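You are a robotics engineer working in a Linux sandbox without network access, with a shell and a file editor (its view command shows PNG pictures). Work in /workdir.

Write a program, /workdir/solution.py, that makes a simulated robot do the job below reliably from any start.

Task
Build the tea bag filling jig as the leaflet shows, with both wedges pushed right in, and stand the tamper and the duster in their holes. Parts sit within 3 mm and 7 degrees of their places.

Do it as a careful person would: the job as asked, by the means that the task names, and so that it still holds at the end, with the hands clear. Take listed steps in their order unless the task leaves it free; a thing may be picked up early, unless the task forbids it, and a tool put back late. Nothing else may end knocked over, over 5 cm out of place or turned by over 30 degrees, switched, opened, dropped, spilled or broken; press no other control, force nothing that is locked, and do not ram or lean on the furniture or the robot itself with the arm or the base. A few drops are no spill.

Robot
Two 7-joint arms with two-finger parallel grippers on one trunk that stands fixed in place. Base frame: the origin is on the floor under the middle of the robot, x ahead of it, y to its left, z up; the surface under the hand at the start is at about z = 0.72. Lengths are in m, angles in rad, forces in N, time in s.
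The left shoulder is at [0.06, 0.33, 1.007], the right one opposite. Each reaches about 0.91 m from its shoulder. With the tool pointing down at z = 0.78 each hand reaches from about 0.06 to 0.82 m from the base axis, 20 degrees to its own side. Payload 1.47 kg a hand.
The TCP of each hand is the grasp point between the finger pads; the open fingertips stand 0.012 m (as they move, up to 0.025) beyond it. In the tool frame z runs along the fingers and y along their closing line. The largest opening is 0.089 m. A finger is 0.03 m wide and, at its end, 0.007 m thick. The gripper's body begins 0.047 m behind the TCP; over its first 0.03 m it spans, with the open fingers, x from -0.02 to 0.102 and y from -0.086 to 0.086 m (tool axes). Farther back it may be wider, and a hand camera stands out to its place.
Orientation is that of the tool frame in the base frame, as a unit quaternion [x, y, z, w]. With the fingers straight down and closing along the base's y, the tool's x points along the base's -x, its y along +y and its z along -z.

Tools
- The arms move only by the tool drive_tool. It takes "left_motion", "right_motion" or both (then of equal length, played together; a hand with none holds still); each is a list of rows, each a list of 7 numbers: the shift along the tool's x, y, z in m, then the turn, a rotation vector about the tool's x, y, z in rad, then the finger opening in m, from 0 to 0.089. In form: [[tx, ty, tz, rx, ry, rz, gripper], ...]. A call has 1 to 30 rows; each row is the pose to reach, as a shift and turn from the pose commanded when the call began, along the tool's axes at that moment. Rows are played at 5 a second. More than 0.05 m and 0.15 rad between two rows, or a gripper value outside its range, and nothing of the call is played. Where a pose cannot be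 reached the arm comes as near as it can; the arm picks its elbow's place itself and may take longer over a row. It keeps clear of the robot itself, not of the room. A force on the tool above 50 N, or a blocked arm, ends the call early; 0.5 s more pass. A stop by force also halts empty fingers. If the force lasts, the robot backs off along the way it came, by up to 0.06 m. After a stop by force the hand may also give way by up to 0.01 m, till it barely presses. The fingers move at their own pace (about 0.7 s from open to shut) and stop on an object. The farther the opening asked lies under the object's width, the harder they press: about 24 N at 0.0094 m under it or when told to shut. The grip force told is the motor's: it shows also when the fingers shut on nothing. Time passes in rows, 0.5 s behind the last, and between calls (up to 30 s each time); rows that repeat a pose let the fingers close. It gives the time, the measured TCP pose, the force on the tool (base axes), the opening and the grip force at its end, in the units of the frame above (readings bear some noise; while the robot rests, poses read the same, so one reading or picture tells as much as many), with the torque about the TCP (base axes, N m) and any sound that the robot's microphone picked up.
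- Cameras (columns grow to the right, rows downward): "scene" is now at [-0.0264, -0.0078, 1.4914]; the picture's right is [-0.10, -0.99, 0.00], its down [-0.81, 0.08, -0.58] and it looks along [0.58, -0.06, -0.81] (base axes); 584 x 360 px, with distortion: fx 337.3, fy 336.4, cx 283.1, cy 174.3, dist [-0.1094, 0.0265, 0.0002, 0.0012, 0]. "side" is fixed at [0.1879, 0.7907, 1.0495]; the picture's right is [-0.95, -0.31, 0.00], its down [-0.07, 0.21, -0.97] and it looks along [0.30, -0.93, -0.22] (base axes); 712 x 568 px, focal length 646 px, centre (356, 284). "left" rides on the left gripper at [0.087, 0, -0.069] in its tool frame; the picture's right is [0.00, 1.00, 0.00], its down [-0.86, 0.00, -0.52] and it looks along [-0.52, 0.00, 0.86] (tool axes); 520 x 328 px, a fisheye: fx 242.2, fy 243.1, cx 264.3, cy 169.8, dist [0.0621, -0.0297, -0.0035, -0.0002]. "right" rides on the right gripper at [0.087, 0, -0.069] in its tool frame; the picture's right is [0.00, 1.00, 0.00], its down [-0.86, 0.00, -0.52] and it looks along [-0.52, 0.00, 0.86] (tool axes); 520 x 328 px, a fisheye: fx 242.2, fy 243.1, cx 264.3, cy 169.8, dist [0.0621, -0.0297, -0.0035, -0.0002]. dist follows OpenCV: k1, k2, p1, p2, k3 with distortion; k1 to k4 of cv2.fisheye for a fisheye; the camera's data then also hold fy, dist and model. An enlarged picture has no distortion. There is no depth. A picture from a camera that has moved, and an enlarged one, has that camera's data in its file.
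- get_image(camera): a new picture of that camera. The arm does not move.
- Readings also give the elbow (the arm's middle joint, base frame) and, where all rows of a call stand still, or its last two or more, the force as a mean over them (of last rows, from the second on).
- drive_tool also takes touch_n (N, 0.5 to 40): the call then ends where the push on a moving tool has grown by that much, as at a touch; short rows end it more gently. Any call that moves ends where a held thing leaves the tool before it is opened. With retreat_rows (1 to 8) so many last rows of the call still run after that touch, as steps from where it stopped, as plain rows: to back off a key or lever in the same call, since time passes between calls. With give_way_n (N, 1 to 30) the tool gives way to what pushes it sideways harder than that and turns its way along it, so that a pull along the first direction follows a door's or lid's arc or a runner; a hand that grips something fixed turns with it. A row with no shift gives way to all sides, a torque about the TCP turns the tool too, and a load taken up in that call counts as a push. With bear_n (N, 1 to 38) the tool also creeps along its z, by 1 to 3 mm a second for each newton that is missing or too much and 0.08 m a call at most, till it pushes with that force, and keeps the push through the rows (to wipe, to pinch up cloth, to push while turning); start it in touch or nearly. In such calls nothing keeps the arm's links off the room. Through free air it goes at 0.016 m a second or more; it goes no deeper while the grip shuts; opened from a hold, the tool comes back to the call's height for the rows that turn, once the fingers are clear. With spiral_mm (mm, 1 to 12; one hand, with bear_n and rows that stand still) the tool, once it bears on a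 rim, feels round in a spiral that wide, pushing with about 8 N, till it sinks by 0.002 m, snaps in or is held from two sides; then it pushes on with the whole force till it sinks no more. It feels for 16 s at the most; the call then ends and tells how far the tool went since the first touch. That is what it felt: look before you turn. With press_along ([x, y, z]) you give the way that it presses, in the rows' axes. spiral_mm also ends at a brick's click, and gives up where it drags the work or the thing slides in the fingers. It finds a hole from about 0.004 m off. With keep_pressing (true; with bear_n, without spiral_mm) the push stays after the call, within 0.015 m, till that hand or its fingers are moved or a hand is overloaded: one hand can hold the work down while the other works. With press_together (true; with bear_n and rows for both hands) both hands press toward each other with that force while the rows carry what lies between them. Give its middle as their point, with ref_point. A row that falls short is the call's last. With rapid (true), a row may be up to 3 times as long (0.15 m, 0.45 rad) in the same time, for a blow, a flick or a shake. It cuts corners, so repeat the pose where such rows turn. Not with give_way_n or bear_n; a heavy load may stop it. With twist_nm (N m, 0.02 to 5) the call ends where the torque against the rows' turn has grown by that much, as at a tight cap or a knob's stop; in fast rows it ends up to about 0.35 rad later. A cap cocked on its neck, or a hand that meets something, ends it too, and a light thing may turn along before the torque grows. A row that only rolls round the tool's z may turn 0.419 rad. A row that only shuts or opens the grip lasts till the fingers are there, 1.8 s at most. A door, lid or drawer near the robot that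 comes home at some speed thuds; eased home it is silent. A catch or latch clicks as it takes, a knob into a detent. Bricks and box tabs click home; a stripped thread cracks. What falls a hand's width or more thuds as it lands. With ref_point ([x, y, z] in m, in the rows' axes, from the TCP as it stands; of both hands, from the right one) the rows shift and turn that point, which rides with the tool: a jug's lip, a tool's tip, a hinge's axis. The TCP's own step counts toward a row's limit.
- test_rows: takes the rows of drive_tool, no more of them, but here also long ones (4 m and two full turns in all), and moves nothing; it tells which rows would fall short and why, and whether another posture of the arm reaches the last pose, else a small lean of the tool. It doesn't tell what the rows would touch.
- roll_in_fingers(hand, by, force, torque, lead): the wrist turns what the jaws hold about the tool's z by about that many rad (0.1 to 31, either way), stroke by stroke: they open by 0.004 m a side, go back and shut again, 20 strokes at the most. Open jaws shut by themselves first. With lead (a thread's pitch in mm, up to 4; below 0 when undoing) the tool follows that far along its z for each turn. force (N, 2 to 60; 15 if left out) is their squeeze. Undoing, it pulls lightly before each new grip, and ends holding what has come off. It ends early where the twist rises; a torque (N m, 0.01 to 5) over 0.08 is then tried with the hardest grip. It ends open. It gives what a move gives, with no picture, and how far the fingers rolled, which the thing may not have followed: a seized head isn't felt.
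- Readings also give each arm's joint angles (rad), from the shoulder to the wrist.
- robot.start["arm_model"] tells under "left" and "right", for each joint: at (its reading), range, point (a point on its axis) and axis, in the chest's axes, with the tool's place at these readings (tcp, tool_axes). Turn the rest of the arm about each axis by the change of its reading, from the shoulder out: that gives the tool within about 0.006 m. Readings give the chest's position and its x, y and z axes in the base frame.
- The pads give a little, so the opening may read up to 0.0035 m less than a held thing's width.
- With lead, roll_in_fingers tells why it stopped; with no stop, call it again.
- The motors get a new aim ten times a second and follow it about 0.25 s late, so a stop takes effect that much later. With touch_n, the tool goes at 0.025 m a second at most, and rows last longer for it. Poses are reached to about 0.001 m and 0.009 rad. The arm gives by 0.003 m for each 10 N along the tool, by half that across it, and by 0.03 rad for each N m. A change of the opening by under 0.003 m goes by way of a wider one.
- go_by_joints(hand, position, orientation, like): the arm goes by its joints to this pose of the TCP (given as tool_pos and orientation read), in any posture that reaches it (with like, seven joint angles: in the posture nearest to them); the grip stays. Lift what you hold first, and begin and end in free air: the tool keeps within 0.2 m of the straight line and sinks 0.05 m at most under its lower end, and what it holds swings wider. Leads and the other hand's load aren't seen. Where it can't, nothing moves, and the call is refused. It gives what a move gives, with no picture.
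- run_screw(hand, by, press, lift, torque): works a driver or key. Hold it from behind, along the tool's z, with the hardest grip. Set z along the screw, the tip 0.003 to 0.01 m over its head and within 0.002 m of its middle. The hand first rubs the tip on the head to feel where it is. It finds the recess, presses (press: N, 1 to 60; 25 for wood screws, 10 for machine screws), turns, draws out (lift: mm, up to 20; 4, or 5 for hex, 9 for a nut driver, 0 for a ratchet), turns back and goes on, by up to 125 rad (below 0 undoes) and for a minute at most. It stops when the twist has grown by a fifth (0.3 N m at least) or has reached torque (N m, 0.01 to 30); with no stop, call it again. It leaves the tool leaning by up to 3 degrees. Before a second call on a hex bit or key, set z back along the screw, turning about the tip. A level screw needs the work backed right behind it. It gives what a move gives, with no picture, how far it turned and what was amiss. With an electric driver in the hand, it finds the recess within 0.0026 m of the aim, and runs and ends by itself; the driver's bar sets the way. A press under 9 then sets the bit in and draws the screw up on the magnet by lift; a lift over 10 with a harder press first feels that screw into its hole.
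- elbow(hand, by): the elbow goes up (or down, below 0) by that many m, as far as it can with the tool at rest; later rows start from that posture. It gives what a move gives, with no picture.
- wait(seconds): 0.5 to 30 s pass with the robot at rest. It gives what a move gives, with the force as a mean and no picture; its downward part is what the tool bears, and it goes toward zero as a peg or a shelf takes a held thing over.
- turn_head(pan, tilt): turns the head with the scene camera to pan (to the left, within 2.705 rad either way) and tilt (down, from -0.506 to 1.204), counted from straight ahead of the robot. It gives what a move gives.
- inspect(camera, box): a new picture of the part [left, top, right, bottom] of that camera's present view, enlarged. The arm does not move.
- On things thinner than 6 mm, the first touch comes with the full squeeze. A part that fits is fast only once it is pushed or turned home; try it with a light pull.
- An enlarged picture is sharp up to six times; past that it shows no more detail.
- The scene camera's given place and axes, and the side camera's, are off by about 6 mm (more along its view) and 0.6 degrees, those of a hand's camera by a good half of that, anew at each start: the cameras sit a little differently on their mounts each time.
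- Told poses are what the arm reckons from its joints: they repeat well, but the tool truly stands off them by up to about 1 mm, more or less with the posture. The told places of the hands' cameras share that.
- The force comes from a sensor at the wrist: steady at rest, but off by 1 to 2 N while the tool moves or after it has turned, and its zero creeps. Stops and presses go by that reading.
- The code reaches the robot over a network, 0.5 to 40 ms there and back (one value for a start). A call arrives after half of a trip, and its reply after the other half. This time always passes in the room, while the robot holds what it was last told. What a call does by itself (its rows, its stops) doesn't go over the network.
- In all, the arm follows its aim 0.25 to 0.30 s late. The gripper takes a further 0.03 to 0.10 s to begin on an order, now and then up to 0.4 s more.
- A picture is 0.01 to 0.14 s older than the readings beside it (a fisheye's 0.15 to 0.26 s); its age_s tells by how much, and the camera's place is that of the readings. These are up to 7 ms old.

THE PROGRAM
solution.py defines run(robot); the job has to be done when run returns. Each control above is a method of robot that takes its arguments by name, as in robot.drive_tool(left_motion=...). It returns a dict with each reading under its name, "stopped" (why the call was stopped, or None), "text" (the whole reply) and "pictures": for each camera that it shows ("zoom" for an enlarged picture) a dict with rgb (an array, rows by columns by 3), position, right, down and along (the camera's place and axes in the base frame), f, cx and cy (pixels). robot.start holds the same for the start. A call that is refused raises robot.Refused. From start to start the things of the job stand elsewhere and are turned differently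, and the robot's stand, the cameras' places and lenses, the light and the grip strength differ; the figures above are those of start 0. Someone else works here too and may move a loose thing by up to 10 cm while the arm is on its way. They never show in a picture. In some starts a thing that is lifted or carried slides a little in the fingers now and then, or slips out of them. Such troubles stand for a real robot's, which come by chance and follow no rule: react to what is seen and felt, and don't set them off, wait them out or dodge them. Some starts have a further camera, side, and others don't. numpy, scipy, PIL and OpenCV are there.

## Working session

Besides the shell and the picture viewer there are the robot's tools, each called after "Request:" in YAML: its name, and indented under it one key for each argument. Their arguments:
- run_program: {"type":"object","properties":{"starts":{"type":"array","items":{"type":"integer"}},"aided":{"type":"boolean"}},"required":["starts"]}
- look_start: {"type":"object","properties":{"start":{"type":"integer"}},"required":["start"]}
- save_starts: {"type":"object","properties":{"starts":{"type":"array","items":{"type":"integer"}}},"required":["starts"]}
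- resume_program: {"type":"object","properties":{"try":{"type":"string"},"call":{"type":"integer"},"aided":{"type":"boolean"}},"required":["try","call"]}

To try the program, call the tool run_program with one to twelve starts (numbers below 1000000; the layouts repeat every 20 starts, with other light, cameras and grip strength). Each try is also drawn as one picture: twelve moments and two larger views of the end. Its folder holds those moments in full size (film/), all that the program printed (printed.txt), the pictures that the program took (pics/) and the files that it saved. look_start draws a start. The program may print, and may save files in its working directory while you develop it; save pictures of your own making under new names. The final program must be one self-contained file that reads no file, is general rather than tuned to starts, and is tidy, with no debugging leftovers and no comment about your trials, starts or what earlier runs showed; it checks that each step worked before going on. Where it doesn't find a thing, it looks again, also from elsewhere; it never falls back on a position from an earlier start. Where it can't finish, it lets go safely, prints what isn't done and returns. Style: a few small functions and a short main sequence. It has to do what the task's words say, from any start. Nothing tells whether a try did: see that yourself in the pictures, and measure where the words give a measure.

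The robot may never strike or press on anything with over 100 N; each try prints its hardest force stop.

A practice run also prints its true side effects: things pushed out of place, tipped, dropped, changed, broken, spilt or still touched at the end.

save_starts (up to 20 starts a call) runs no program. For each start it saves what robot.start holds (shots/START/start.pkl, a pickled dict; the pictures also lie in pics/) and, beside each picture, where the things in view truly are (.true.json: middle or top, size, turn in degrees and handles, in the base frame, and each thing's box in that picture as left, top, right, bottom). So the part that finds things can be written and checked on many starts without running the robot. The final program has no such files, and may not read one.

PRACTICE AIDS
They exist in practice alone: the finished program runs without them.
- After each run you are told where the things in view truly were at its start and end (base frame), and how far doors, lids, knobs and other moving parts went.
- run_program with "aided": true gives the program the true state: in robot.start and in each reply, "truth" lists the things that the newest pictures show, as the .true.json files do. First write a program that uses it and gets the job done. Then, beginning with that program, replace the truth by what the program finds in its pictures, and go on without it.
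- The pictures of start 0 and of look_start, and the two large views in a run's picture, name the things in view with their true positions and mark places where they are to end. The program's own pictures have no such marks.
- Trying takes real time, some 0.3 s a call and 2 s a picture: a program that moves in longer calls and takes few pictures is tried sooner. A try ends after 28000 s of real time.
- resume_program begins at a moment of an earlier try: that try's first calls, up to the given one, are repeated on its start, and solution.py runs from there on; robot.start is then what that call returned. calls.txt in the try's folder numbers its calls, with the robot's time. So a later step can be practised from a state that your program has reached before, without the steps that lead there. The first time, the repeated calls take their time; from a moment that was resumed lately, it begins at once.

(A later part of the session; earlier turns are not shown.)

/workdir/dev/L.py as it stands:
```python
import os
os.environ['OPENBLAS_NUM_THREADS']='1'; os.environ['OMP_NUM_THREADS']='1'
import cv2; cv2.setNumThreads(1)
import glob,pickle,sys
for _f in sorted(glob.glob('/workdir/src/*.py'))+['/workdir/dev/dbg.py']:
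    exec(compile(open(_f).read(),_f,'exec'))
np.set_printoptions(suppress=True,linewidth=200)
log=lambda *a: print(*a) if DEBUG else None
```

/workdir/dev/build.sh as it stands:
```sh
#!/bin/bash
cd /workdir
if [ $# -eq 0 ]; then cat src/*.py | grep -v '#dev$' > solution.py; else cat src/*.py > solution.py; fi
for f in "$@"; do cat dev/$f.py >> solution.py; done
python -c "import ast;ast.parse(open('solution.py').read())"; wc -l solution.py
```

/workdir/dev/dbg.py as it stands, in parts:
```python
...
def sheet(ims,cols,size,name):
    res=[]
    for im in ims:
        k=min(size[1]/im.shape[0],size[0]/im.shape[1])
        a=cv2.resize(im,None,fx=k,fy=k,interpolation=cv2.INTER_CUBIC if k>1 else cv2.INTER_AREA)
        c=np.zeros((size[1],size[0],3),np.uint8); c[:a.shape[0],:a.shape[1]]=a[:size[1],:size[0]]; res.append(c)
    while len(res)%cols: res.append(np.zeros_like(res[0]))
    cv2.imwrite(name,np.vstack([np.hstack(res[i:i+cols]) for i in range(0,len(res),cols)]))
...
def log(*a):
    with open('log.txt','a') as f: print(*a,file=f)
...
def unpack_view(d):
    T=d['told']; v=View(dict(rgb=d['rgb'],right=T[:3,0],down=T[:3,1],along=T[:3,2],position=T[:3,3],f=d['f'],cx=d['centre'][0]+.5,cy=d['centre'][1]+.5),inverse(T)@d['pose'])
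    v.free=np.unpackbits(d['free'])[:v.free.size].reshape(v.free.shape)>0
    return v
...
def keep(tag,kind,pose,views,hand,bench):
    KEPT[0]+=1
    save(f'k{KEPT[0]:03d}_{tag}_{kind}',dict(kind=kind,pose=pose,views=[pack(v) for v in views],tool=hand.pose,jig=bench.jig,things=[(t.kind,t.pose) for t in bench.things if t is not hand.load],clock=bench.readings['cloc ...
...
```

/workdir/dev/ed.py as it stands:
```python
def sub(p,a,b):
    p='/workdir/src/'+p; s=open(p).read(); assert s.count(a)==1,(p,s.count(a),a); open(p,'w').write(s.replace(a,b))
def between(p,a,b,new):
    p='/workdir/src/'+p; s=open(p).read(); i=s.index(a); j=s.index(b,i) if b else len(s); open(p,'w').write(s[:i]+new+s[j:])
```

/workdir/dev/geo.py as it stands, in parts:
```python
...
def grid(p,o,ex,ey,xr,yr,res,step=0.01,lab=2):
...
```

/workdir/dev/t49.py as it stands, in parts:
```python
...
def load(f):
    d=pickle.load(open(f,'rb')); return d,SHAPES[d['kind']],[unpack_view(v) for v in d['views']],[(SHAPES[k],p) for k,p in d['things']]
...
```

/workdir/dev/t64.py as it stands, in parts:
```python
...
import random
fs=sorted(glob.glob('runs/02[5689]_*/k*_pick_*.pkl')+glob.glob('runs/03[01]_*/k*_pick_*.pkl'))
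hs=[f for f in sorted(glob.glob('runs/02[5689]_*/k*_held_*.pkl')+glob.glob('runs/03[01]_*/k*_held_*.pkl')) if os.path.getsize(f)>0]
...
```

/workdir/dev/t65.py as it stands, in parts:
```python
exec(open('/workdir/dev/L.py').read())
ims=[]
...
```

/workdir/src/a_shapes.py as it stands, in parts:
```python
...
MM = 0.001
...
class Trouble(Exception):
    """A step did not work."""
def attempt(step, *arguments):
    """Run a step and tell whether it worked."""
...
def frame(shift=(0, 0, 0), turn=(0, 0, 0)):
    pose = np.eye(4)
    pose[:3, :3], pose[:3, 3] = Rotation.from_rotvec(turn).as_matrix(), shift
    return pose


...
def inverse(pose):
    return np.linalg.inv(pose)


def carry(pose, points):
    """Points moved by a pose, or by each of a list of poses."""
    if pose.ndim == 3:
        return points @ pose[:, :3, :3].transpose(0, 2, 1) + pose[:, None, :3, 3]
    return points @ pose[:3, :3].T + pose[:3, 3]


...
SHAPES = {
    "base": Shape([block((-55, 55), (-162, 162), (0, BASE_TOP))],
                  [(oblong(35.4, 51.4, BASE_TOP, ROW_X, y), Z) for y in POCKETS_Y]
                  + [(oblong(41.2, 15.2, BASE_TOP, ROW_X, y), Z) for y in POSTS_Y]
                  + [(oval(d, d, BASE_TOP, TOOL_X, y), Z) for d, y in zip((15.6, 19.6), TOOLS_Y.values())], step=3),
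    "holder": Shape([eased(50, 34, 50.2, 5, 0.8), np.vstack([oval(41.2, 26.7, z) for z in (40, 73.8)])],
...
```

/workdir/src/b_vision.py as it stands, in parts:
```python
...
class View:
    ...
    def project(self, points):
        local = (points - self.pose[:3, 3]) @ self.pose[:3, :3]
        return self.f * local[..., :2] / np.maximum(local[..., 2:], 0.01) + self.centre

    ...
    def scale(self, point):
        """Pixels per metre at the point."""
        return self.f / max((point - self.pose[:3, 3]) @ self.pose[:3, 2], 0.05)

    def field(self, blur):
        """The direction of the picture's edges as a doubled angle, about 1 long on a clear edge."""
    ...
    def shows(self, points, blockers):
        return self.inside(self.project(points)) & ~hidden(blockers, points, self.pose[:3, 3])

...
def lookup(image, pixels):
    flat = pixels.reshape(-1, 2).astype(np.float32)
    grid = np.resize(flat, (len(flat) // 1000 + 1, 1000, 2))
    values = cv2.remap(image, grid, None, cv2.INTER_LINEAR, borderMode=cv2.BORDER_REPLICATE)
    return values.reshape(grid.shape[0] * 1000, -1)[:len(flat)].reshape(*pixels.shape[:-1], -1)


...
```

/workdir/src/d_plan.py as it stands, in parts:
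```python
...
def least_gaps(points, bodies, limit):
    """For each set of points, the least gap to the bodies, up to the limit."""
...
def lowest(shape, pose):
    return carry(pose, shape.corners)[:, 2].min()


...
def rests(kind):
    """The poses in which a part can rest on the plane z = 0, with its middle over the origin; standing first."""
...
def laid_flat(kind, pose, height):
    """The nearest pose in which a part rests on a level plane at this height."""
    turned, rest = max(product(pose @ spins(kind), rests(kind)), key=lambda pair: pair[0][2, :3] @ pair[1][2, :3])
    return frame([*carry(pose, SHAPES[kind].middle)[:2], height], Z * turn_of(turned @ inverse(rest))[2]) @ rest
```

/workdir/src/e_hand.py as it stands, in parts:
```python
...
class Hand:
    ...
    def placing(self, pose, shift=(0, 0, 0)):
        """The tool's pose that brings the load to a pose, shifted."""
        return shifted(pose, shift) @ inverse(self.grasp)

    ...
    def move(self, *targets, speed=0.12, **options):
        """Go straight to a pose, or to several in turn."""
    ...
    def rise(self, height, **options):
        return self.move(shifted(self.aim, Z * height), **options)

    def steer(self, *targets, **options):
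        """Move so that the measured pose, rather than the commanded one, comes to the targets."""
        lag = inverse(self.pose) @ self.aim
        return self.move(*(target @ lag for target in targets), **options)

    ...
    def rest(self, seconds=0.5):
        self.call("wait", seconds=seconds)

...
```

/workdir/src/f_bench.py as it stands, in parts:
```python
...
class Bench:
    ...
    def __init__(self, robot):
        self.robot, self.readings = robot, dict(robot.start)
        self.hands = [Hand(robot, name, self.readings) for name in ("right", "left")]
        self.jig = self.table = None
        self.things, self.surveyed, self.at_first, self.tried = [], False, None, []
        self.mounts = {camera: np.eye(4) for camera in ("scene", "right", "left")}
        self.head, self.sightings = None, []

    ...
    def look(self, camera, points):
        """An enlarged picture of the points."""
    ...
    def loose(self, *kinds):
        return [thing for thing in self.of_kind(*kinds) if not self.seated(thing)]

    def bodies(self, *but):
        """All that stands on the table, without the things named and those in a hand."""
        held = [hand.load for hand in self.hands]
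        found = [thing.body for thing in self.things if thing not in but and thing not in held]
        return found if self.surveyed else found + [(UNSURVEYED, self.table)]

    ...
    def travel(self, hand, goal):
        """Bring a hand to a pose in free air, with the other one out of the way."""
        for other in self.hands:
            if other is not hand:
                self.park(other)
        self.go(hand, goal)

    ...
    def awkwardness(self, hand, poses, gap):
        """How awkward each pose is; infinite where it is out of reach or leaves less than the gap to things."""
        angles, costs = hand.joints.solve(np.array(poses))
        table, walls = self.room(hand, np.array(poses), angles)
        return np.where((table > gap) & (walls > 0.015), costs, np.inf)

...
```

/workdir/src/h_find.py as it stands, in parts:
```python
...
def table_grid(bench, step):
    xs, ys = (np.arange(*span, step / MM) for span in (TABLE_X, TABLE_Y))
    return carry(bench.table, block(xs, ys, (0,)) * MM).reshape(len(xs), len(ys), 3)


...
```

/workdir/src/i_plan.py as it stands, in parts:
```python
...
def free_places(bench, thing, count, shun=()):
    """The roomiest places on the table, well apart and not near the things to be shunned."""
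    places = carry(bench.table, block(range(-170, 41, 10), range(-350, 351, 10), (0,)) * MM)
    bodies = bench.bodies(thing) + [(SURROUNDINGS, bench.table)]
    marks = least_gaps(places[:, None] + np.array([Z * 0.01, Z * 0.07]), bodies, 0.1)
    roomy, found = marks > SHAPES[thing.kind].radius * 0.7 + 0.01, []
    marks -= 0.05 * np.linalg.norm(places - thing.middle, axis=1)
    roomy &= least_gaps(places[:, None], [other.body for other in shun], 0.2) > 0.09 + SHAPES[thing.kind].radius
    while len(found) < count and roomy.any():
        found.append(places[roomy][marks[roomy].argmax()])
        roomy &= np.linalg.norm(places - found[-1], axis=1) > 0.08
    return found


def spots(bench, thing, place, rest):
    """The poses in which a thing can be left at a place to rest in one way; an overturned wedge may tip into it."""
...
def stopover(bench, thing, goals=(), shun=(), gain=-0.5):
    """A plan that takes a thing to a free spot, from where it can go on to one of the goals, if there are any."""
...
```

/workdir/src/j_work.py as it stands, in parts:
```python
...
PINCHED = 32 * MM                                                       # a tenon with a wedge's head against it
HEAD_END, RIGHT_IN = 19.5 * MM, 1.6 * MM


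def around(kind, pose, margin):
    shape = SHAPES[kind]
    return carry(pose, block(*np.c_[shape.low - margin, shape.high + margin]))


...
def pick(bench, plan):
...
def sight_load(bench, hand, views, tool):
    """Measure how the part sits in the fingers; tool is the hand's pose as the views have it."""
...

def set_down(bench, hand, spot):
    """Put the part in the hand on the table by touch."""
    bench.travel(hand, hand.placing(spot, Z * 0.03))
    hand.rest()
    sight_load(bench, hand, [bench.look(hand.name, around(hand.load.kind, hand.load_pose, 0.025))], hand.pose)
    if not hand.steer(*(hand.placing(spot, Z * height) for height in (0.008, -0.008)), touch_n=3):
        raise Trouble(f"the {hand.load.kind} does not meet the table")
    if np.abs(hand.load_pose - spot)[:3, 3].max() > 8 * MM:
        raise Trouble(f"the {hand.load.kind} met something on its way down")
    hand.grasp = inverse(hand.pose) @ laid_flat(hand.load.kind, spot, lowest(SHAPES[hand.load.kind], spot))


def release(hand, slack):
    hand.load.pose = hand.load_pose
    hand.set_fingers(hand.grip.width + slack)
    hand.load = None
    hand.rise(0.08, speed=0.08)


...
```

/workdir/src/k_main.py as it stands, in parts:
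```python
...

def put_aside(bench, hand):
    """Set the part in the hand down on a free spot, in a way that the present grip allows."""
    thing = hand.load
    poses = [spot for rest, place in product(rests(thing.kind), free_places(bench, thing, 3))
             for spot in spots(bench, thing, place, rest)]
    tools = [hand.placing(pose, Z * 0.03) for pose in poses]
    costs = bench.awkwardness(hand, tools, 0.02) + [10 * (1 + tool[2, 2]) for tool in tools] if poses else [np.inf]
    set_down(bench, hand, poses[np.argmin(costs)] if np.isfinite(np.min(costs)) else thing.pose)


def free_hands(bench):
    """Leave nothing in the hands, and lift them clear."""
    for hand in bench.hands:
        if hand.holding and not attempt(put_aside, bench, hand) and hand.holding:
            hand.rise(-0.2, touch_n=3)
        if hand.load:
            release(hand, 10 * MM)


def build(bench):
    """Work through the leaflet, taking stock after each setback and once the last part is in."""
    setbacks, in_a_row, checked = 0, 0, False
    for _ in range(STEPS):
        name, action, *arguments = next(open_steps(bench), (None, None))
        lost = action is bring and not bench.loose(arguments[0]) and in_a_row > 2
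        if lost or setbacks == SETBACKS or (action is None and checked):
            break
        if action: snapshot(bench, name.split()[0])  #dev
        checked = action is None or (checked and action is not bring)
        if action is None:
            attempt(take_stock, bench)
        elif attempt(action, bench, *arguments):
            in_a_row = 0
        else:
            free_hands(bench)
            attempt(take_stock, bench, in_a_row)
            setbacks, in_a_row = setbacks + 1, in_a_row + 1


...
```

```bash
cd /workdir; rm -rf src_old9; cp -r src src_old9; cat > /tmp/e1.py <<'E'
exec(open('/workdir/dev/ed.py').read())
between('j_work.py','def set_down(','def release(','''def edge_area(view, grid, shape, spot, blockers):
    """The area of a grid on the table that shows sharp edges near a spot, well away from the blockers' outlines."""
    gaps, shown = shape.gaps(carry(inverse(spot), grid), 0.05), np.zeros(grid.shape[:2], np.uint8)
    shown[gaps < 0.045] = view.shows(grid[gaps < 0.045], blockers)
    places = grid[(cv2.erode(shown, np.ones((9, 9))) > 0) & (gaps < 0.03)]
    edges = np.linalg.norm(view.field(max(1, round(0.6 * MM * view.scale(spot[:3, 3])))), axis=2)
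    return np.sum(lookup(edges, view.project(places)) > 0.75) * np.sum((grid[1, 0] - grid[0, 0]) ** 2)


def set_down(bench, hand, spot):
    """Put the part in the hand on the table by touch, unless something is seen or felt to lie in the way."""
    kind, shape, above = hand.load.kind, SHAPES[hand.load.kind], hand.placing(spot, Z * HOVER)
    bench.travel(hand, above)
    hand.rest()
    sight_load(bench, hand, [bench.look(hand.name, around(kind, hand.load_pose, 0.025))], hand.pose)
    view, blockers = bench.look(hand.name, around(kind, spot, 0.04)), bench.bodies() + [(shape, hand.load_pose)]
    keep("spot", kind, np.array([spot, hand.load_pose, bench.table]), [view], hand, bench)  #dev
    log("  spot", round(1e6 * edge_area(view, table_grid(bench, 2 * MM), shape, spot, blockers)))  #dev
    if edge_area(view, table_grid(bench, 2 * MM), shape, spot, blockers) < BARE:
        if not hand.steer(*(hand.placing(spot, Z * height) for height in (0.008, -0.008)), touch_n=3):
            raise Trouble(f"the {kind} does not meet the table")
        if np.abs(hand.load_pose - spot)[:3, 3].max() < 8 * MM:
            hand.grasp = inverse(hand.pose) @ laid_flat(kind, spot, lowest(shape, spot))
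            return
        hand.move(above)
    bench.taken.append((shape, spot))
    raise Trouble(f"something lies where the {kind} was to be set down")


''')
sub('j_work.py','HEAD_END, RIGHT_IN = 19.5 * MM, 1.6 * MM\n','HEAD_END, RIGHT_IN = 19.5 * MM, 1.6 * MM\nHOVER, BARE = 0.07, 60 * MM ** 2                                        # a spot is seen from this height to be bare\n')
sub('f_bench.py','self.things, self.surveyed, self.at_first, self.tried = [], False, None, []\n','self.things, self.surveyed, self.at_first = [], False, None\n        self.tried, self.taken = [], []      # grips that were tried, and spots that turned out not to be free\n')
sub('i_plan.py','''    roomy &= least_gaps(places[:, None], [other.body for other in shun], 0.2) > 0.09 + SHAPES[thing.kind].radius
''','''    roomy &= least_gaps(places[:, None], [other.body for other in shun], 0.2) > 0.09 + SHAPES[thing.kind].radius
    roomy &= least_gaps(places[:, None], bench.taken, 0.2) > 0.06 + SHAPES[thing.kind].radius
''')
sub('k_main.py','tools = [hand.placing(pose, Z * 0.03) for pose in poses]','tools = [hand.placing(pose, Z * 0.03) for pose in poses]')
between('k_main.py','def free_hands(','def build(','''def free_hands(bench):
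    """Leave nothing in the hands, and lift them clear."""
    for hand in bench.hands:
        if not any(attempt(put_aside, bench, hand) for _ in range(3) if hand.holding) and hand.holding:
            hand.rise(-0.2, touch_n=3)
        if hand.load:
            release(hand, 10 * MM)


''')
E
python /tmp/e1.py; cat dev/ed.py; grep -n "def attempt" -A14 src/*.py; grep -n "def gaps" -A14 src/a_shapes.py; grep -n "^def carry" -A6 src/a_shapes.py; git diff --no-index --stat src_old9 src | tail -6
```

```text
def sub(p,a,b):
    p='/workdir/src/'+p; s=open(p).read(); assert s.count(a)==1,(p,s.count(a),a); open(p,'w').write(s.replace(a,b))
def between(p,a,b,new):
    p='/workdir/src/'+p; s=open(p).read(); i=s.index(a); j=s.index(b,i) if b else len(s); open(p,'w').write(s[:i]+new+s[j:])
src/a_shapes.py:29:def attempt(step, *arguments):
src/a_shapes.py-30-    """Run a step and tell whether it worked."""
src/a_shapes.py-31-    try:
src/a_shapes.py-32-        step(*arguments)
src/a_shapes.py-33-    except Trouble as trouble:
src/a_shapes.py-34-        print(f"Setback: {trouble}.")
src/a_shapes.py-35-        log("SETBACK", trouble)  #dev
src/a_shapes.py-36-        return False
src/a_shapes.py-37-    return True
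src/a_shapes.py-38-
src/a_shapes.py-39-
src/a_shapes.py-40-# ---------------------------------------------------------------- poses (4 x 4 matrices)
src/a_shapes.py-41-
src/a_shapes.py-42-def frame(shift=(0, 0, 0), turn=(0, 0, 0)):
src/a_shapes.py-43-    pose = np.eye(4)
172:    def gaps(self, points, limit):
173-        """How far each point lies from the shape, up to the limit; below 0 inside it."""
174-        gaps, margin = np.full(points.shape[:-1], float(limit)), max(limit, 0)
175-        near = np.all((points > self.low - margin) & (points < self.high + margin), axis=-1)
176-        if near.any():
177-            gaps[near] = np.minimum(limit, np.min([outside(solid, points[near]) for solid in self.solids], axis=0))
178-        return gaps
179-
180-    @cached_property
181-    def dots(self):
182-        """Points about a centimetre apart all over the surface."""
183-        shares = np.array([(i, j, 16 - i - j) for i in range(17) for j in range(17 - i)]) / 16
184-        dots = np.vstack([self.corners, *(shares @ self.facets)])
185-        return dots[np.unique((dots / 0.012).round(), axis=0, return_index=True)[1]]
186-
58:def carry(pose, points):
59-    """Points moved by a pose, or by each of a list of poses."""
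60-    if pose.ndim == 3:
61-        return points @ pose[:, :3, :3].transpose(0, 2, 1) + pose[:, None, :3, 3]
62-    return points @ pose[:3, :3].T + pose[:3, 3]
63-
64-bash: git: command not found
```

```bash
cd /workdir; cat > dev/x_spots.py <<'E'

def build(bench):
    chance = np.random.default_rng(1)
    for kind in ("wedge", "holder", "upright", "funnel"):
        plan = next(filter(None, (stopover(bench, thing) for thing in bench.loose(kind))), None)
        if not plan:
            continue
        hand, thing = plan.hand, plan.thing
        log("PLAN", kind, hand.name)
        try:
            pick(bench, plan)
            for place in free_places(bench, thing, 3):
                poses = spots(bench, thing, place, rests(kind)[0])
                if not poses:
                    continue
                costs = bench.awkwardness(hand, [hand.placing(p, Z * HOVER) for p in poses], 0.02) + chance.uniform(0, 1, len(poses))
                if np.isfinite(costs.min()):
                    spot = poses[costs.argmin()]
                    bench.travel(hand, hand.placing(spot, Z * HOVER))
                    hand.rest()
                    view, blockers = bench.look(hand.name, around(kind, spot, 0.04)), bench.bodies() + [(SHAPES[kind], hand.load_pose)]
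                    keep("spot", kind, np.array([spot, hand.load_pose, bench.table]), [view], hand, bench)
                    log("  spot", round(1e6 * edge_area(view, table_grid(bench, 2 * MM), SHAPES[kind], spot, blockers)))
            set_down(bench, hand, plan.down.part)
            release(hand, plan.down.slack)
        except Trouble as trouble:
            log("SETBACK", trouble)
            free_hands(bench)
            return
E
dev/build.sh dbg x_spots
```

```text
2211 solution.py
```

Request:
run_program:
  starts: [92,110,89,115]

```text
start 92: the program ran to its end; ended at 205 s after 108 calls; force stops 0; side effects: none; picture: runs/033_start92/film.png
truly, at the start (base frame, m): jig base middle [0.59, -0.065, 0.732], turned -90.0 degrees; bag holder middle [0.482, -0.46, 0.757], turned 41.0 degrees; bag holder middle [0.382, -0.113, 0.757], turned 56.0 degrees; bag holder middle [0.386, -0.258, 0.757], turned -174.0 degrees; bag holder middle [0.469, -0.316, 0.757], turned -38.0 degrees; upright middle [0.534, -0.338, 0.783], turned -139.0 degrees; upright middle [0.387, -0.197, 0.783], turned -48.0 degrees; funnel bar middle [0.462, -0.084, 0.726], turned -91.0 degrees; locking wedge middle [0.394, 0.09, 0.729], turned -32.0 degrees; locking wedge middle [0.431, 0.256, 0.729], turned -9.0 degrees; leaf funnel middle [0.425, 0.346, 0.757], turned 96.0 degrees; leaf funnel middle [0.525, 0.351, 0.757], turned 94.0 degrees; leaf funnel middle [0.423, 0.183, 0.757], turned 114.0 degrees; leaf funnel middle [0.607, 0.193, 0.761], turned -90.0 degrees; leaf tamper middle [0.632, -0.395, 0.771], turned -90.0 degrees; leaf duster middle [0.632, -0.45, 0.772], turned -90.0 degrees
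truly, at the end (base frame, m): jig base middle [0.59, -0.065, 0.732], turned -90.0 degrees; bag holder middle [0.548, -0.275, 0.757], turned -135.0 degrees; bag holder middle [0.382, -0.113, 0.757], turned 56.0 degrees; bag holder middle [0.386, -0.258, 0.757], turned -174.0 degrees; bag holder middle [0.469, -0.316, 0.757], turned -38.0 degrees; upright middle [0.534, -0.338, 0.783], turned -139.0 degrees; upright middle [0.387, -0.197, 0.783], turned -48.0 degrees; funnel bar middle [0.462, -0.084, 0.726], turned -91.0 degrees; locking wedge middle [0.394, 0.09, 0.729], turned -32.0 degrees; locking wedge middle [0.439, 0.262, 0.729], turned 0.0 degrees; leaf funnel middle [0.425, 0.346, 0.757], turned 96.0 degrees; leaf funnel middle [0.525, 0.351, 0.757], turned 94.0 degrees; leaf funnel middle [0.423, 0.183, 0.757], turned 114.0 degrees; leaf funnel middle [0.607, 0.193, 0.761], turned -90.0 degrees; leaf tamper middle [0.632, -0.395, 0.771], turned -90.0 degrees; leaf duster middle [0.632, -0.45, 0.772], turned -90.0 degrees
Not done: holder to be set in, holder to be set in, holder to be set in, holder to be set in, upright to be set in, upright to be set in, bar to be set in, wedge to be set in, wedge to be set in, funnel to be set in, funnel to be set in, funnel to be set in, funnel to be set in, tamper to be set in, duster to be set in.

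start 110: the program ran to its end; ended at 231 s after 126 calls; force stops 0; side effects: none; picture: runs/033_start110/film.png
truly, at the start (base frame, m): jig base middle [0.64, -0.015, 0.732], turned -90.0 degrees; bag holder middle [0.538, -0.335, 0.757], turned 60.0 degrees; bag holder middle [0.442, -0.128, 0.757], turned -61.0 degrees; bag holder middle [0.454, -0.397, 0.757], turned -72.0 degrees; bag holder middle [0.526, -0.418, 0.757], turned 21.0 degrees; upright middle [0.518, -0.221, 0.783], turned 80.0 degrees; upright middle [0.572, -0.238, 0.783], turned 3.0 degrees; funnel bar middle [0.529, 0.008, 0.726], turned -93.0 degrees; locking wedge middle [0.495, 0.316, 0.729], turned -49.0 degrees; locking wedge middle [0.498, 0.392, 0.729], turned -39.0 degrees; leaf funnel middle [0.579, 0.379, 0.757], turned 123.0 degrees; leaf funnel middle [0.675, 0.389, 0.757], turned 23.0 degrees; leaf funnel middle [0.553, 0.25, 0.757], turned 95.0 degrees; leaf funnel middle [0.419, 0.338, 0.757], turned -151.0 degrees; leaf tamper middle [0.66, -0.352, 0.771], turned -96.0 degrees; leaf duster middle [0.655, -0.407, 0.772], turned -96.0 degrees
truly, at the end (base frame, m): jig base middle [0.64, -0.015, 0.732], turned -90.0 degrees; bag holder middle [0.469, -0.297, 0.757], turned 45.0 degrees; bag holder middle [0.442, -0.128, 0.757], turned -61.0 degrees; bag holder middle [0.454, -0.397, 0.757], turned -72.0 degrees; bag holder middle [0.526, -0.418, 0.757], turned 21.0 degrees; upright middle [0.566, -0.325, 0.783], turned 90.0 degrees; upright middle [0.572, -0.238, 0.783], turned 3.0 degrees; funnel bar middle [0.529, 0.008, 0.726], turned -93.0 degrees; locking wedge middle [0.47, 0.264, 0.729], turned -45.0 degrees; locking wedge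 middle [0.498, 0.392, 0.729], turned -39.0 degrees; leaf funnel middle [0.579, 0.379, 0.757], turned 123.0 degrees; leaf funnel middle [0.51, 0.315, 0.757], turned -6.0 degrees; leaf funnel middle [0.553, 0.25, 0.757], turned 95.0 degrees; leaf funnel middle [0.419, 0.338, 0.757], turned -151.0 degrees; leaf tamper middle [0.66, -0.352, 0.771], turned -96.0 degrees; leaf duster middle [0.655, -0.407, 0.772], turned -96.0 degrees
Not done: holder to be set in, holder to be set in, holder to be set in, holder to be set in, upright to be set in, upright to be set in, bar to be set in, wedge to be set in, wedge to be set in, funnel to be set in, funnel to be set in, funnel to be set in, funnel to be set in, tamper to be set in, duster to be set in.

start 89: the program ran to its end; ended at 208 s after 101 calls; force stops 0; side effects: none; picture: runs/033_start89/film.png
truly, at the start (base frame, m): jig base middle [0.69, -0.165, 0.732], turned -90.0 degrees; bag holder middle [0.492, -0.385, 0.757], turned -106.0 degrees; bag holder middle [0.512, -0.501, 0.757], turned -92.0 degrees; bag holder middle [0.513, -0.24, 0.757], turned -100.0 degrees; bag holder middle [0.595, -0.398, 0.757], turned -1.0 degrees; upright middle [0.634, -0.529, 0.783], turned -39.0 degrees; upright middle [0.571, -0.492, 0.783], turned -4.0 degrees; funnel bar middle [0.585, -0.165, 0.726], turned -88.0 degrees; locking wedge middle [0.52, 0.071, 0.729], turned 36.0 degrees; locking wedge middle [0.5, 0.227, 0.729], turned -47.0 degrees; leaf funnel middle [0.618, 0.243, 0.757], turned -132.0 degrees; leaf funnel middle [0.721, 0.234, 0.757], turned 144.0 degrees; leaf funnel middle [0.494, -0.098, 0.757], turned 168.0 degrees; leaf funnel middle [0.551, 0.148, 0.757], turned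 -179.0 degrees; leaf tamper middle [0.732, -0.495, 0.771], turned -90.0 degrees; leaf duster middle [0.732, -0.55, 0.772], turned -90.0 degrees
truly, at the end (base frame, m): jig base middle [0.69, -0.165, 0.732], turned -90.0 degrees; bag holder middle [0.492, -0.385, 0.757], turned -106.0 degrees; bag holder middle [0.512, -0.501, 0.757], turned -92.0 degrees; bag holder middle [0.652, -0.455, 0.757], turned -134.0 degrees; bag holder middle [0.595, -0.398, 0.757], turned -1.0 degrees; upright middle [0.634, -0.529, 0.783], turned -39.0 degrees; upright middle [0.571, -0.492, 0.783], turned -4.0 degrees; funnel bar middle [0.585, -0.165, 0.726], turned -88.0 degrees; locking wedge middle [0.52, 0.071, 0.729], turned 36.0 degrees; locking wedge middle [0.56, 0.043, 0.729], turned -44.0 degrees; leaf funnel middle [0.618, 0.243, 0.757], turned -132.0 degrees; leaf funnel middle [0.721, 0.234, 0.757], turned 144.0 degrees; leaf funnel middle [0.494, -0.098, 0.757], turned 168.0 degrees; leaf funnel middle [0.52, 0.185, 0.757], turned -178.0 degrees; leaf tamper middle [0.732, -0.495, 0.771], turned -90.0 degrees; leaf duster middle [0.732, -0.55, 0.772], turned -90.0 degrees
Not done: holder to be set in, holder to be set in, holder to be set in, holder to be set in, upright to be set in, upright to be set in, bar to be set in, wedge to be set in, wedge to be set in, funnel to be set in, funnel to be set in, funnel to be set in, funnel to be set in, tamper to be set in, duster to be set in.

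start 115: the program ran to its end; ended at 190 s after 101 calls; force stops 0; side effects: none; picture: runs/033_start115/film.png
truly, at the start (base frame, m): jig base middle [0.59, -0.015, 0.732], turned -90.0 degrees; bag holder middle [0.436, -0.226, 0.757], turned 92.0 degrees; bag holder middle [0.482, -0.379, 0.757], turned -82.0 degrees; bag holder middle [0.505, -0.284, 0.757], turned 54.0 degrees; bag holder middle [0.415, -0.396, 0.757], turned 53.0 degrees; upright middle [0.392, -0.162, 0.783], turned -162.0 degrees; upright middle [0.538, -0.391, 0.783], turned 31.0 degrees; funnel bar middle [0.472, 0.026, 0.726], turned -91.0 degrees; locking wedge middle [0.423, 0.24, 0.729], turned 142.0 degrees; locking wedge middle [0.452, 0.301, 0.729], turned 97.0 degrees; leaf funnel middle [0.618, 0.375, 0.757], turned -98.0 degrees; leaf funnel middle [0.437, 0.404, 0.757], turned 81.0 degrees; leaf funnel middle [0.534, 0.245, 0.761], turned -87.0 degrees; leaf funnel middle [0.606, 0.197, 0.757], turned 126.0 degrees; leaf tamper middle [0.632, -0.345, 0.771], turned -90.0 degrees; leaf duster middle [0.632, -0.4, 0.772], turned -90.0 degrees
truly, at the end (base frame, m): jig base middle [0.59, -0.015, 0.732], turned -90.0 degrees; bag holder middle [0.42, -0.257, 0.757], turned 90.0 degrees; bag holder middle [0.482, -0.379, 0.757], turned -82.0 degrees; bag holder middle [0.505, -0.284, 0.757], turned 54.0 degrees; bag holder middle [0.415, -0.396, 0.757], turned 53.0 degrees; upright middle [0.392, -0.162, 0.783], turned -162.0 degrees; upright middle [0.538, -0.391, 0.783], turned 31.0 degrees; funnel bar middle [0.472, 0.026, 0.726], turned -91.0 degrees; locking wedge middle [0.42, 0.243, 0.729], turned 135.0 degrees; locking wedge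 middle [0.452, 0.301, 0.729], turned 97.0 degrees; leaf funnel middle [0.618, 0.375, 0.757], turned -98.0 degrees; leaf funnel middle [0.437, 0.404, 0.757], turned 81.0 degrees; leaf funnel middle [0.48, -0.206, 0.757], turned -135.0 degrees; leaf funnel middle [0.606, 0.197, 0.757], turned 126.0 degrees; leaf tamper middle [0.632, -0.345, 0.771], turned -90.0 degrees; leaf duster middle [0.632, -0.4, 0.772], turned -90.0 degrees
Not done: holder to be set in, holder to be set in, holder to be set in, holder to be set in, upright to be set in, upright to be set in, bar to be set in, wedge to be set in, wedge to be set in, funnel to be set in, funnel to be set in, funnel to be set in, funnel to be set in, tamper to be set in, duster to be set in.
```

```bash
cd /workdir; for s in 92 110 89 115; do echo $s $(grep -h "PLAN\|  spot\|SETB" runs/033_start$s/log.txt | tr -s ' ' | tr '\n' ';'); done
cat > dev/t66.py <<'E'
exec(open('/workdir/dev/L.py').read())
class B: pass
ims=[]
for f in sys.argv[1:]:
    d=pickle.load(open(f,'rb')); k=d['kind']; v=unpack_view(d['views'][0]); spot,load,table=d['pose']; sh=SHAPES[k]
    b=B(); b.table=table; grid=table_grid(b,2*MM)
    bodies=[(SHAPES[a],p) for a,p in d['things']]+[(sh,load)]
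    gaps, shown = sh.gaps(carry(inverse(spot), grid), 0.05), np.zeros(grid.shape[:2], np.uint8)
    shown[gaps < 0.045] = v.shows(grid[gaps < 0.045], bodies)
    places = grid[(cv2.erode(shown, np.ones((9, 9))) > 0) & (gaps < 0.03)]
    e=np.linalg.norm(v.field(max(1,round(0.6*MM*v.scale(spot[:3,3])))),axis=2)
    im=v.rgb[:,:,::-1].astype(np.uint8).copy(); im[e>0.75]=(0,0,255); im[~v.free]//=2
    for p in v.project(places)[::3]: cv2.circle(im,p.round().astype(int),0,(0,255,0),-1)
    a=round(1e6*edge_area(v,grid,sh,spot,bodies)); cv2.putText(im,f"{a} {len(places)/np.sum(gaps<0.03):.2f}",(10,40),0,1.2,(255,255,255),2)
    ims.append(im)
sheet(ims,5,(330,330),'v/t66.png')
E
python dev/t66.py $(ls runs/033_start110/k*spot*pkl runs/033_start92/k*spot*pkl| head -20)
```

```text
92 PLAN wedge left; spot 0; spot 0; spot 24;PLAN holder right; spot 4; spot 8; spot 8; spot 64;SETBACK something lies where the holder was to be set down; spot 16;
110 PLAN wedge left; spot 0; spot 0; spot 0; spot 0;PLAN holder right; spot 0; spot 0; spot 0;PLAN upright right; spot 0; spot 12;PLAN funnel left; spot 0;
89 PLAN wedge left; spot 0; spot 0; spot 0;PLAN holder right; spot 4; spot 32;PLAN funnel left; spot 0; spot 0;
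115 PLAN wedge left; spot 0; spot 0;PLAN holder right; spot 4; spot 0; spot 4;PLAN funnel left; spot 0;
```

View /workdir/v/t66.png

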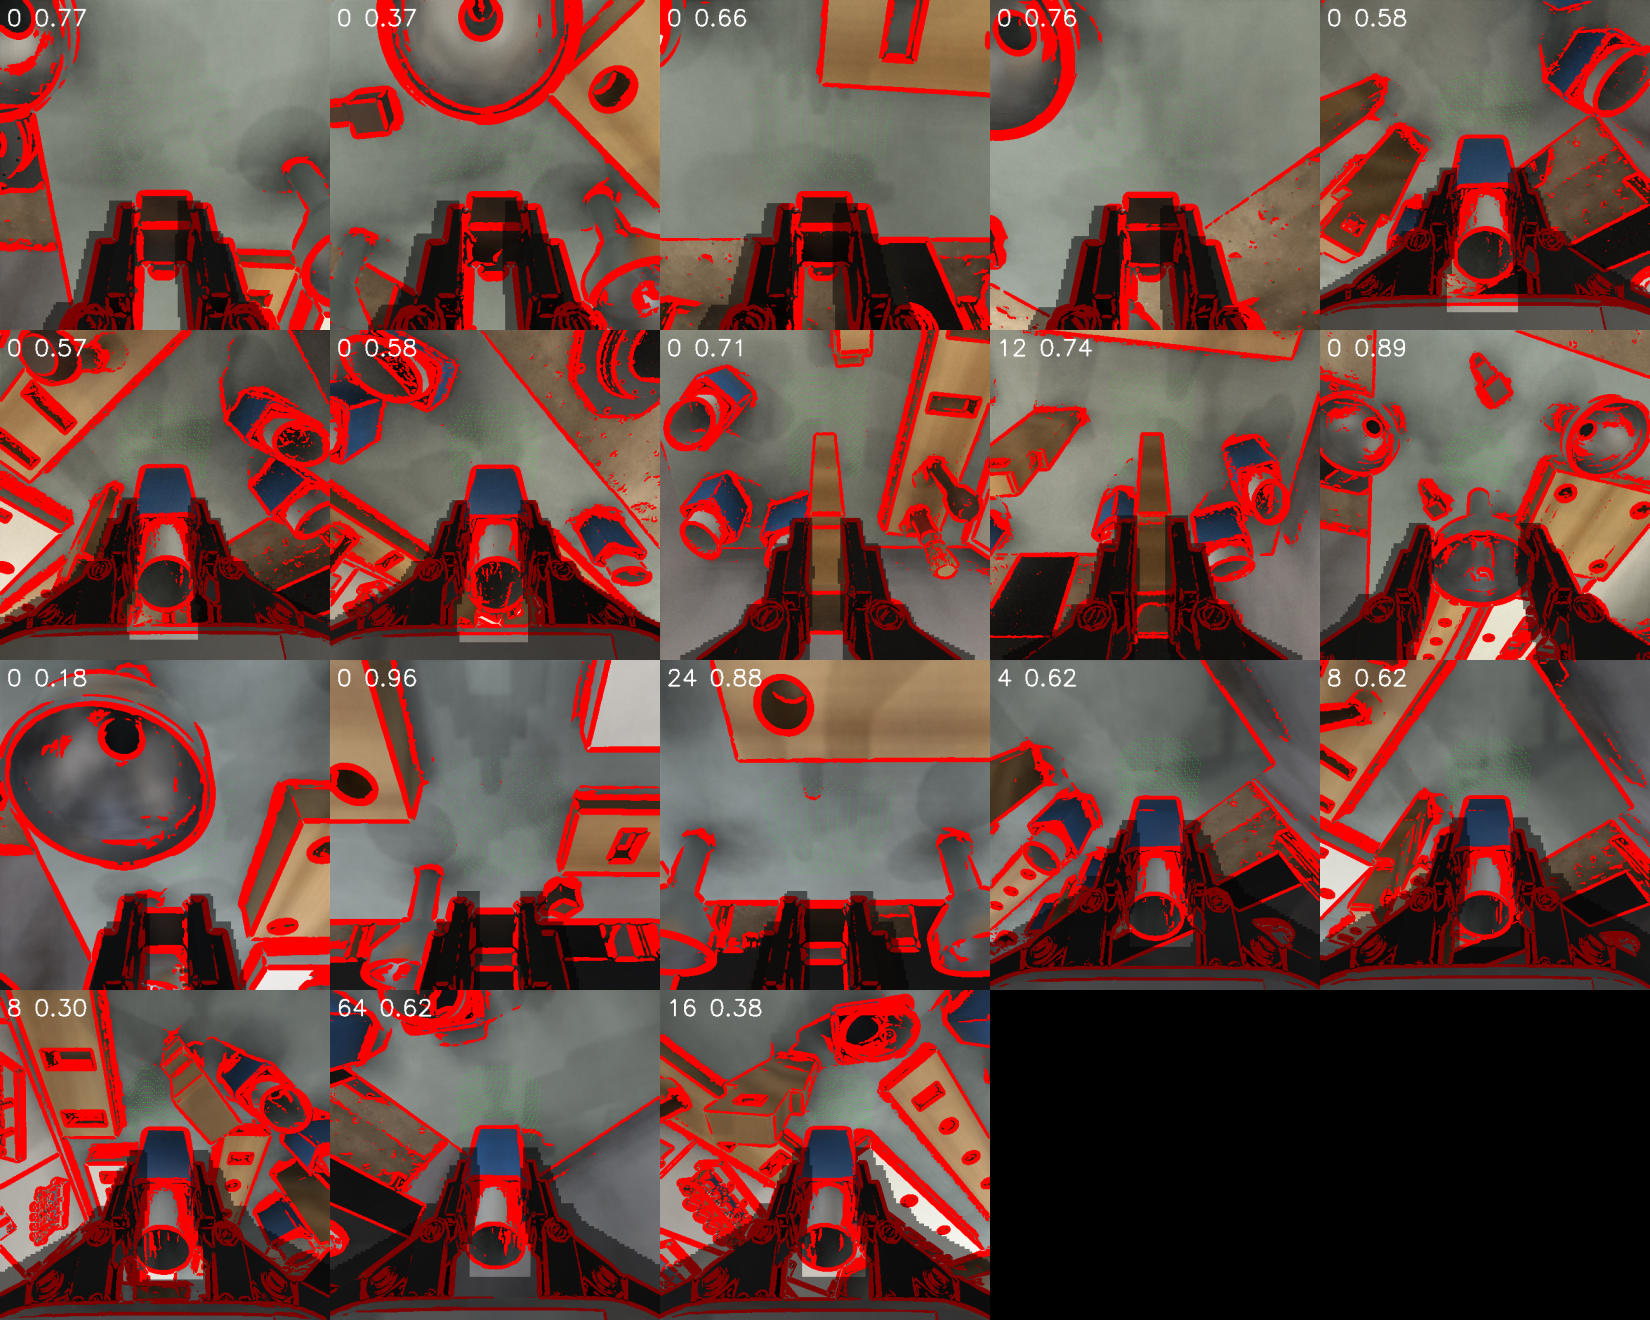

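```bash
cd /workdir; cat > dev/t67.py <<'E'
exec(open('/workdir/dev/L.py').read())
import random
class B: pass
fs=sorted(glob.glob('runs/02[5689]_*/k*_pick_*.pkl')+glob.glob('runs/03[01]_*/k*_pick_*.pkl'))
random.seed(0); random.shuffle(fs)
pos={}
for f in fs:
    k=f.split('_')[-1][:-4]
    if k in('bar','tamper','duster') or (k!='funnel' and len(pos.get(k,[]))>=15): continue
    d=pickle.load(open(f,'rb'))
    if lowest(SHAPES[k],d['pose'])>0.7225: continue
    if k=='funnel' and d['pose'][2,2]<0.9: k2='lying'
    else: k2=k
    if len(pos.get(k2,[]))>=15: continue
    v=unpack_view(d['views'][0]); mid=carry(d['pose'],SHAPES[k].middle)
    bodies=[(SHAPES[a],p) for a,p in d['things'] if np.linalg.norm(p[:3,3]-d['pose'][:3,3])>0.02]
    b=B(); b.table=d['jig']; grid=table_grid(b,2*MM)
    t=time.time()
    pos.setdefault(k2,[]).append([round(1e6*edge_area(v,grid,SHAPES['wedge'],frame([mid[0]+dx,mid[1]+dy,0.72]),bodies)) for dx,dy in((0,0),(0.02,0),(0,-0.02))])
for k,a in pos.items(): print(k,len(a),sorted(np.ravel(a).tolist())[:14],np.median(a))
print((time.time()-t)/3)
E
time python dev/t67.py
```

```text
funnel 15 [60, 116, 124, 128, 136, 180, 180, 184, 216, 376, 456, 468, 468, 484] 660.0
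upright 15 [200, 268, 272, 272, 300, 332, 344, 356, 360, 360, 372, 376, 380, 392] 444.0
wedge 15 [324, 332, 332, 360, 364, 372, 372, 380, 380, 392, 392, 400, 400, 400] 432.0
holder 15 [440, 852, 876, 904, 944, 948, 952, 972, 996, 1008, 1092, 1096, 1144, 1148] 1392.0
lying 5 [220, 412, 540, 540, 712, 724, 748, 772, 832, 868, 988, 988, 1616, 1724] 772.0
0.06355730692545573
real	0m10.868s
user	0m10.060s
sys	0m0.539s
```

```bash
cd /workdir; python - <<'E'
import glob,re,numpy as np
rows=[]
for f in sorted(glob.glob('runs/02[5689]_*/log.txt')+glob.glob('runs/03[01]_*/log.txt')):
    for l in open(f):
        m=re.match(r'pick (\w+) (\w+) moved \[(.*?)\] \[(.*?)\] (\S+) (\S+)',l)
        if m:
            t=np.array(m[3].split(),float); r=np.array(m[4].split(),float)
            rows.append((np.linalg.norm(t),f.split('/')[1],m[1],t,r,float(m[5])))
a=np.array([r[0] for r in rows]); print(len(a),np.percentile(a,[50,90,97,99]))
for r in sorted(rows,key=lambda r:-r[0])[:22]: print(round(r[0],1),*r[1:])
E
grep -h SETBACK runs/02[5689]_*/log.txt runs/03[01]_*/log.txt | cut -c1-70 | sort | uniq -c | sort -rn
```

```text
768 [1.37477271 2.39309966 3.35921561 4.92690847]
14.8 031_start122 funnel [ 0.2 14.7 -1.8] [-5.65  4.31 -3.72] 0.27
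12.3 026_start92 upright [ 5.1 10.8 -3.1] [10.38 -4.06  0.9 ] 0.16
11.0 025_start89 funnel [-4.7  9.9  0.2] [-0.53 -1.14 -0.25] 0.06
9.9 026_start92 upright [4.3 8.8 1.2] [ 0.91 -1.11 -0.85] 0.22
9.2 031_start136 wedge [-7.3 -5.5 -1. ] [-0.02  0.14 -6.06] 0.87
7.7 030_start116 holder [-7.7  0.5 -0.4] [ 1.82  3.92 -3.27] 0.57
7.1 025_start80 funnel [ 3.4 -6.2 -0.4] [ 1.08 -1.88  1.21] 0.14
6.8 026_start92 funnel [ 1.4 -5.2  4.1] [-1.41 -0.06  2.34] 0.95
4.0 026_start88 tamper [ 3.2 -0.4 -2.4] [-0.42  0.05 -2.57] 0.82
3.9 029_start110 upright [-0.4 -3.9 -0. ] [-0.   -0.04 -1.15] 0.76
3.8 031_start123 funnel [ 1.8  3.3 -0.6] [-0.2   0.18  0.99] 0.93
3.7 025_start89 holder [-0.7 -3.6 -0.2] [ 0.19 -0.03  0.35] 0.85
3.6 031_start123 wedge [-3.5  0.3 -0.8] [-0.07  0.1  -0.38] 0.84
3.6 026_start84 holder [ 1.1 -1.8  2.9] [ 0.36  0.23 -0.27] 0.89
3.5 026_start84 holder [-1.2 -2.4  2.3] [ 0.25 -0.06  2.17] 0.87
3.5 025_start81 wedge [ 3.   1.8 -0.1] [-0.   -0.06  0.02] 0.97
3.5 026_start84 duster [ 1.6 -3.1  0.2] [-0.11  0.1  -0.41] 0.77
3.5 025_start89 funnel [ 2.9 -1.2 -1.5] [-0.43 -0.32 -0.29] 0.89
3.4 026_start84 holder [-0.9 -2.5  2.2] [ 0.29 -0.11 -2.26] 0.88
3.4 025_start81 wedge [-3.1 -1.5 -0. ] [-0.1   0.02 -0.7 ] 0.85
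3.4 031_start124 funnel [-0.2 -3.4 -0.5] [-0.01 -0.2  -0.87] 0.95
3.4 026_start93 wedge [ 3.4  0.3 -0.1] [ 0.03 -0.01  0.28] 0.97
      7 SETBACK the right hand was stopped on its way (stopped (right hand): t
      4 SETBACK the fingers did not close on the wedge
      4 SETBACK no loose upright is to be seen
      3 SETBACK the funnel is not where it was
      3 SETBACK no loose funnel is to be seen
      2 SETBACK the upright is not where it was
      1 SETBACK the wedge is not right in
      1 SETBACK the wedge does not go in
      1 SETBACK the right hand was stopped on its way (stopped in row 6 (right
      1 SETBACK the right hand was stopped on its way (stopped in row 5 (right
      1 SETBACK the right hand was stopped on its way (stopped in row 3 (right
      1 SETBACK the left hand was stopped on its way (stopped in row 7 (left h
      1 SETBACK the left hand was stopped on its way (stopped in row 2 (left h
      1 SETBACK the left hand was stopped on its way (stopped (left hand): the
      1 SETBACK the fingers did not close on the funnel
```

```bash
cd /workdir; cat > /tmp/e2.py <<'E'
exec(open('/workdir/dev/ed.py').read())
sub('j_work.py','HOVER, BARE = 0.07, 60 * MM ** 2                                        # a spot is seen from this height to be bare\n',
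 'HOVER, BARE = 0.07, 120 * MM ** 2                                       # seen from so high, a free spot shows less edge\n')
between('k_main.py','def put_aside(','def free_hands(','''def put_aside(bench, hand):
    """Set the part in the hand down on a free spot, in a way that the present grip allows."""
    thing, best = hand.load, hand.load.pose
    poses = [spot for rest, place in product(rests(thing.kind), free_places(bench, thing, 3))
             for spot in spots(bench, thing, place, rest)]
    if poses:
        low, high = (np.array([hand.placing(pose, Z * height) for pose in poses]) for height in (0.03, HOVER))
        costs = (bench.awkwardness(hand, low, 0.02) + bench.awkwardness(hand, high, 0.02)) / 2 + 10 * low[:, 2, 2]
        best = poses[costs.argmin()] if np.isfinite(costs.min()) else best
    set_down(bench, hand, best)


''')
E
python /tmp/e2.py; awk 'length>120' src/*.py | grep -v '#dev$'; dev/build.sh dbg
```

```text
2184 solution.py
```

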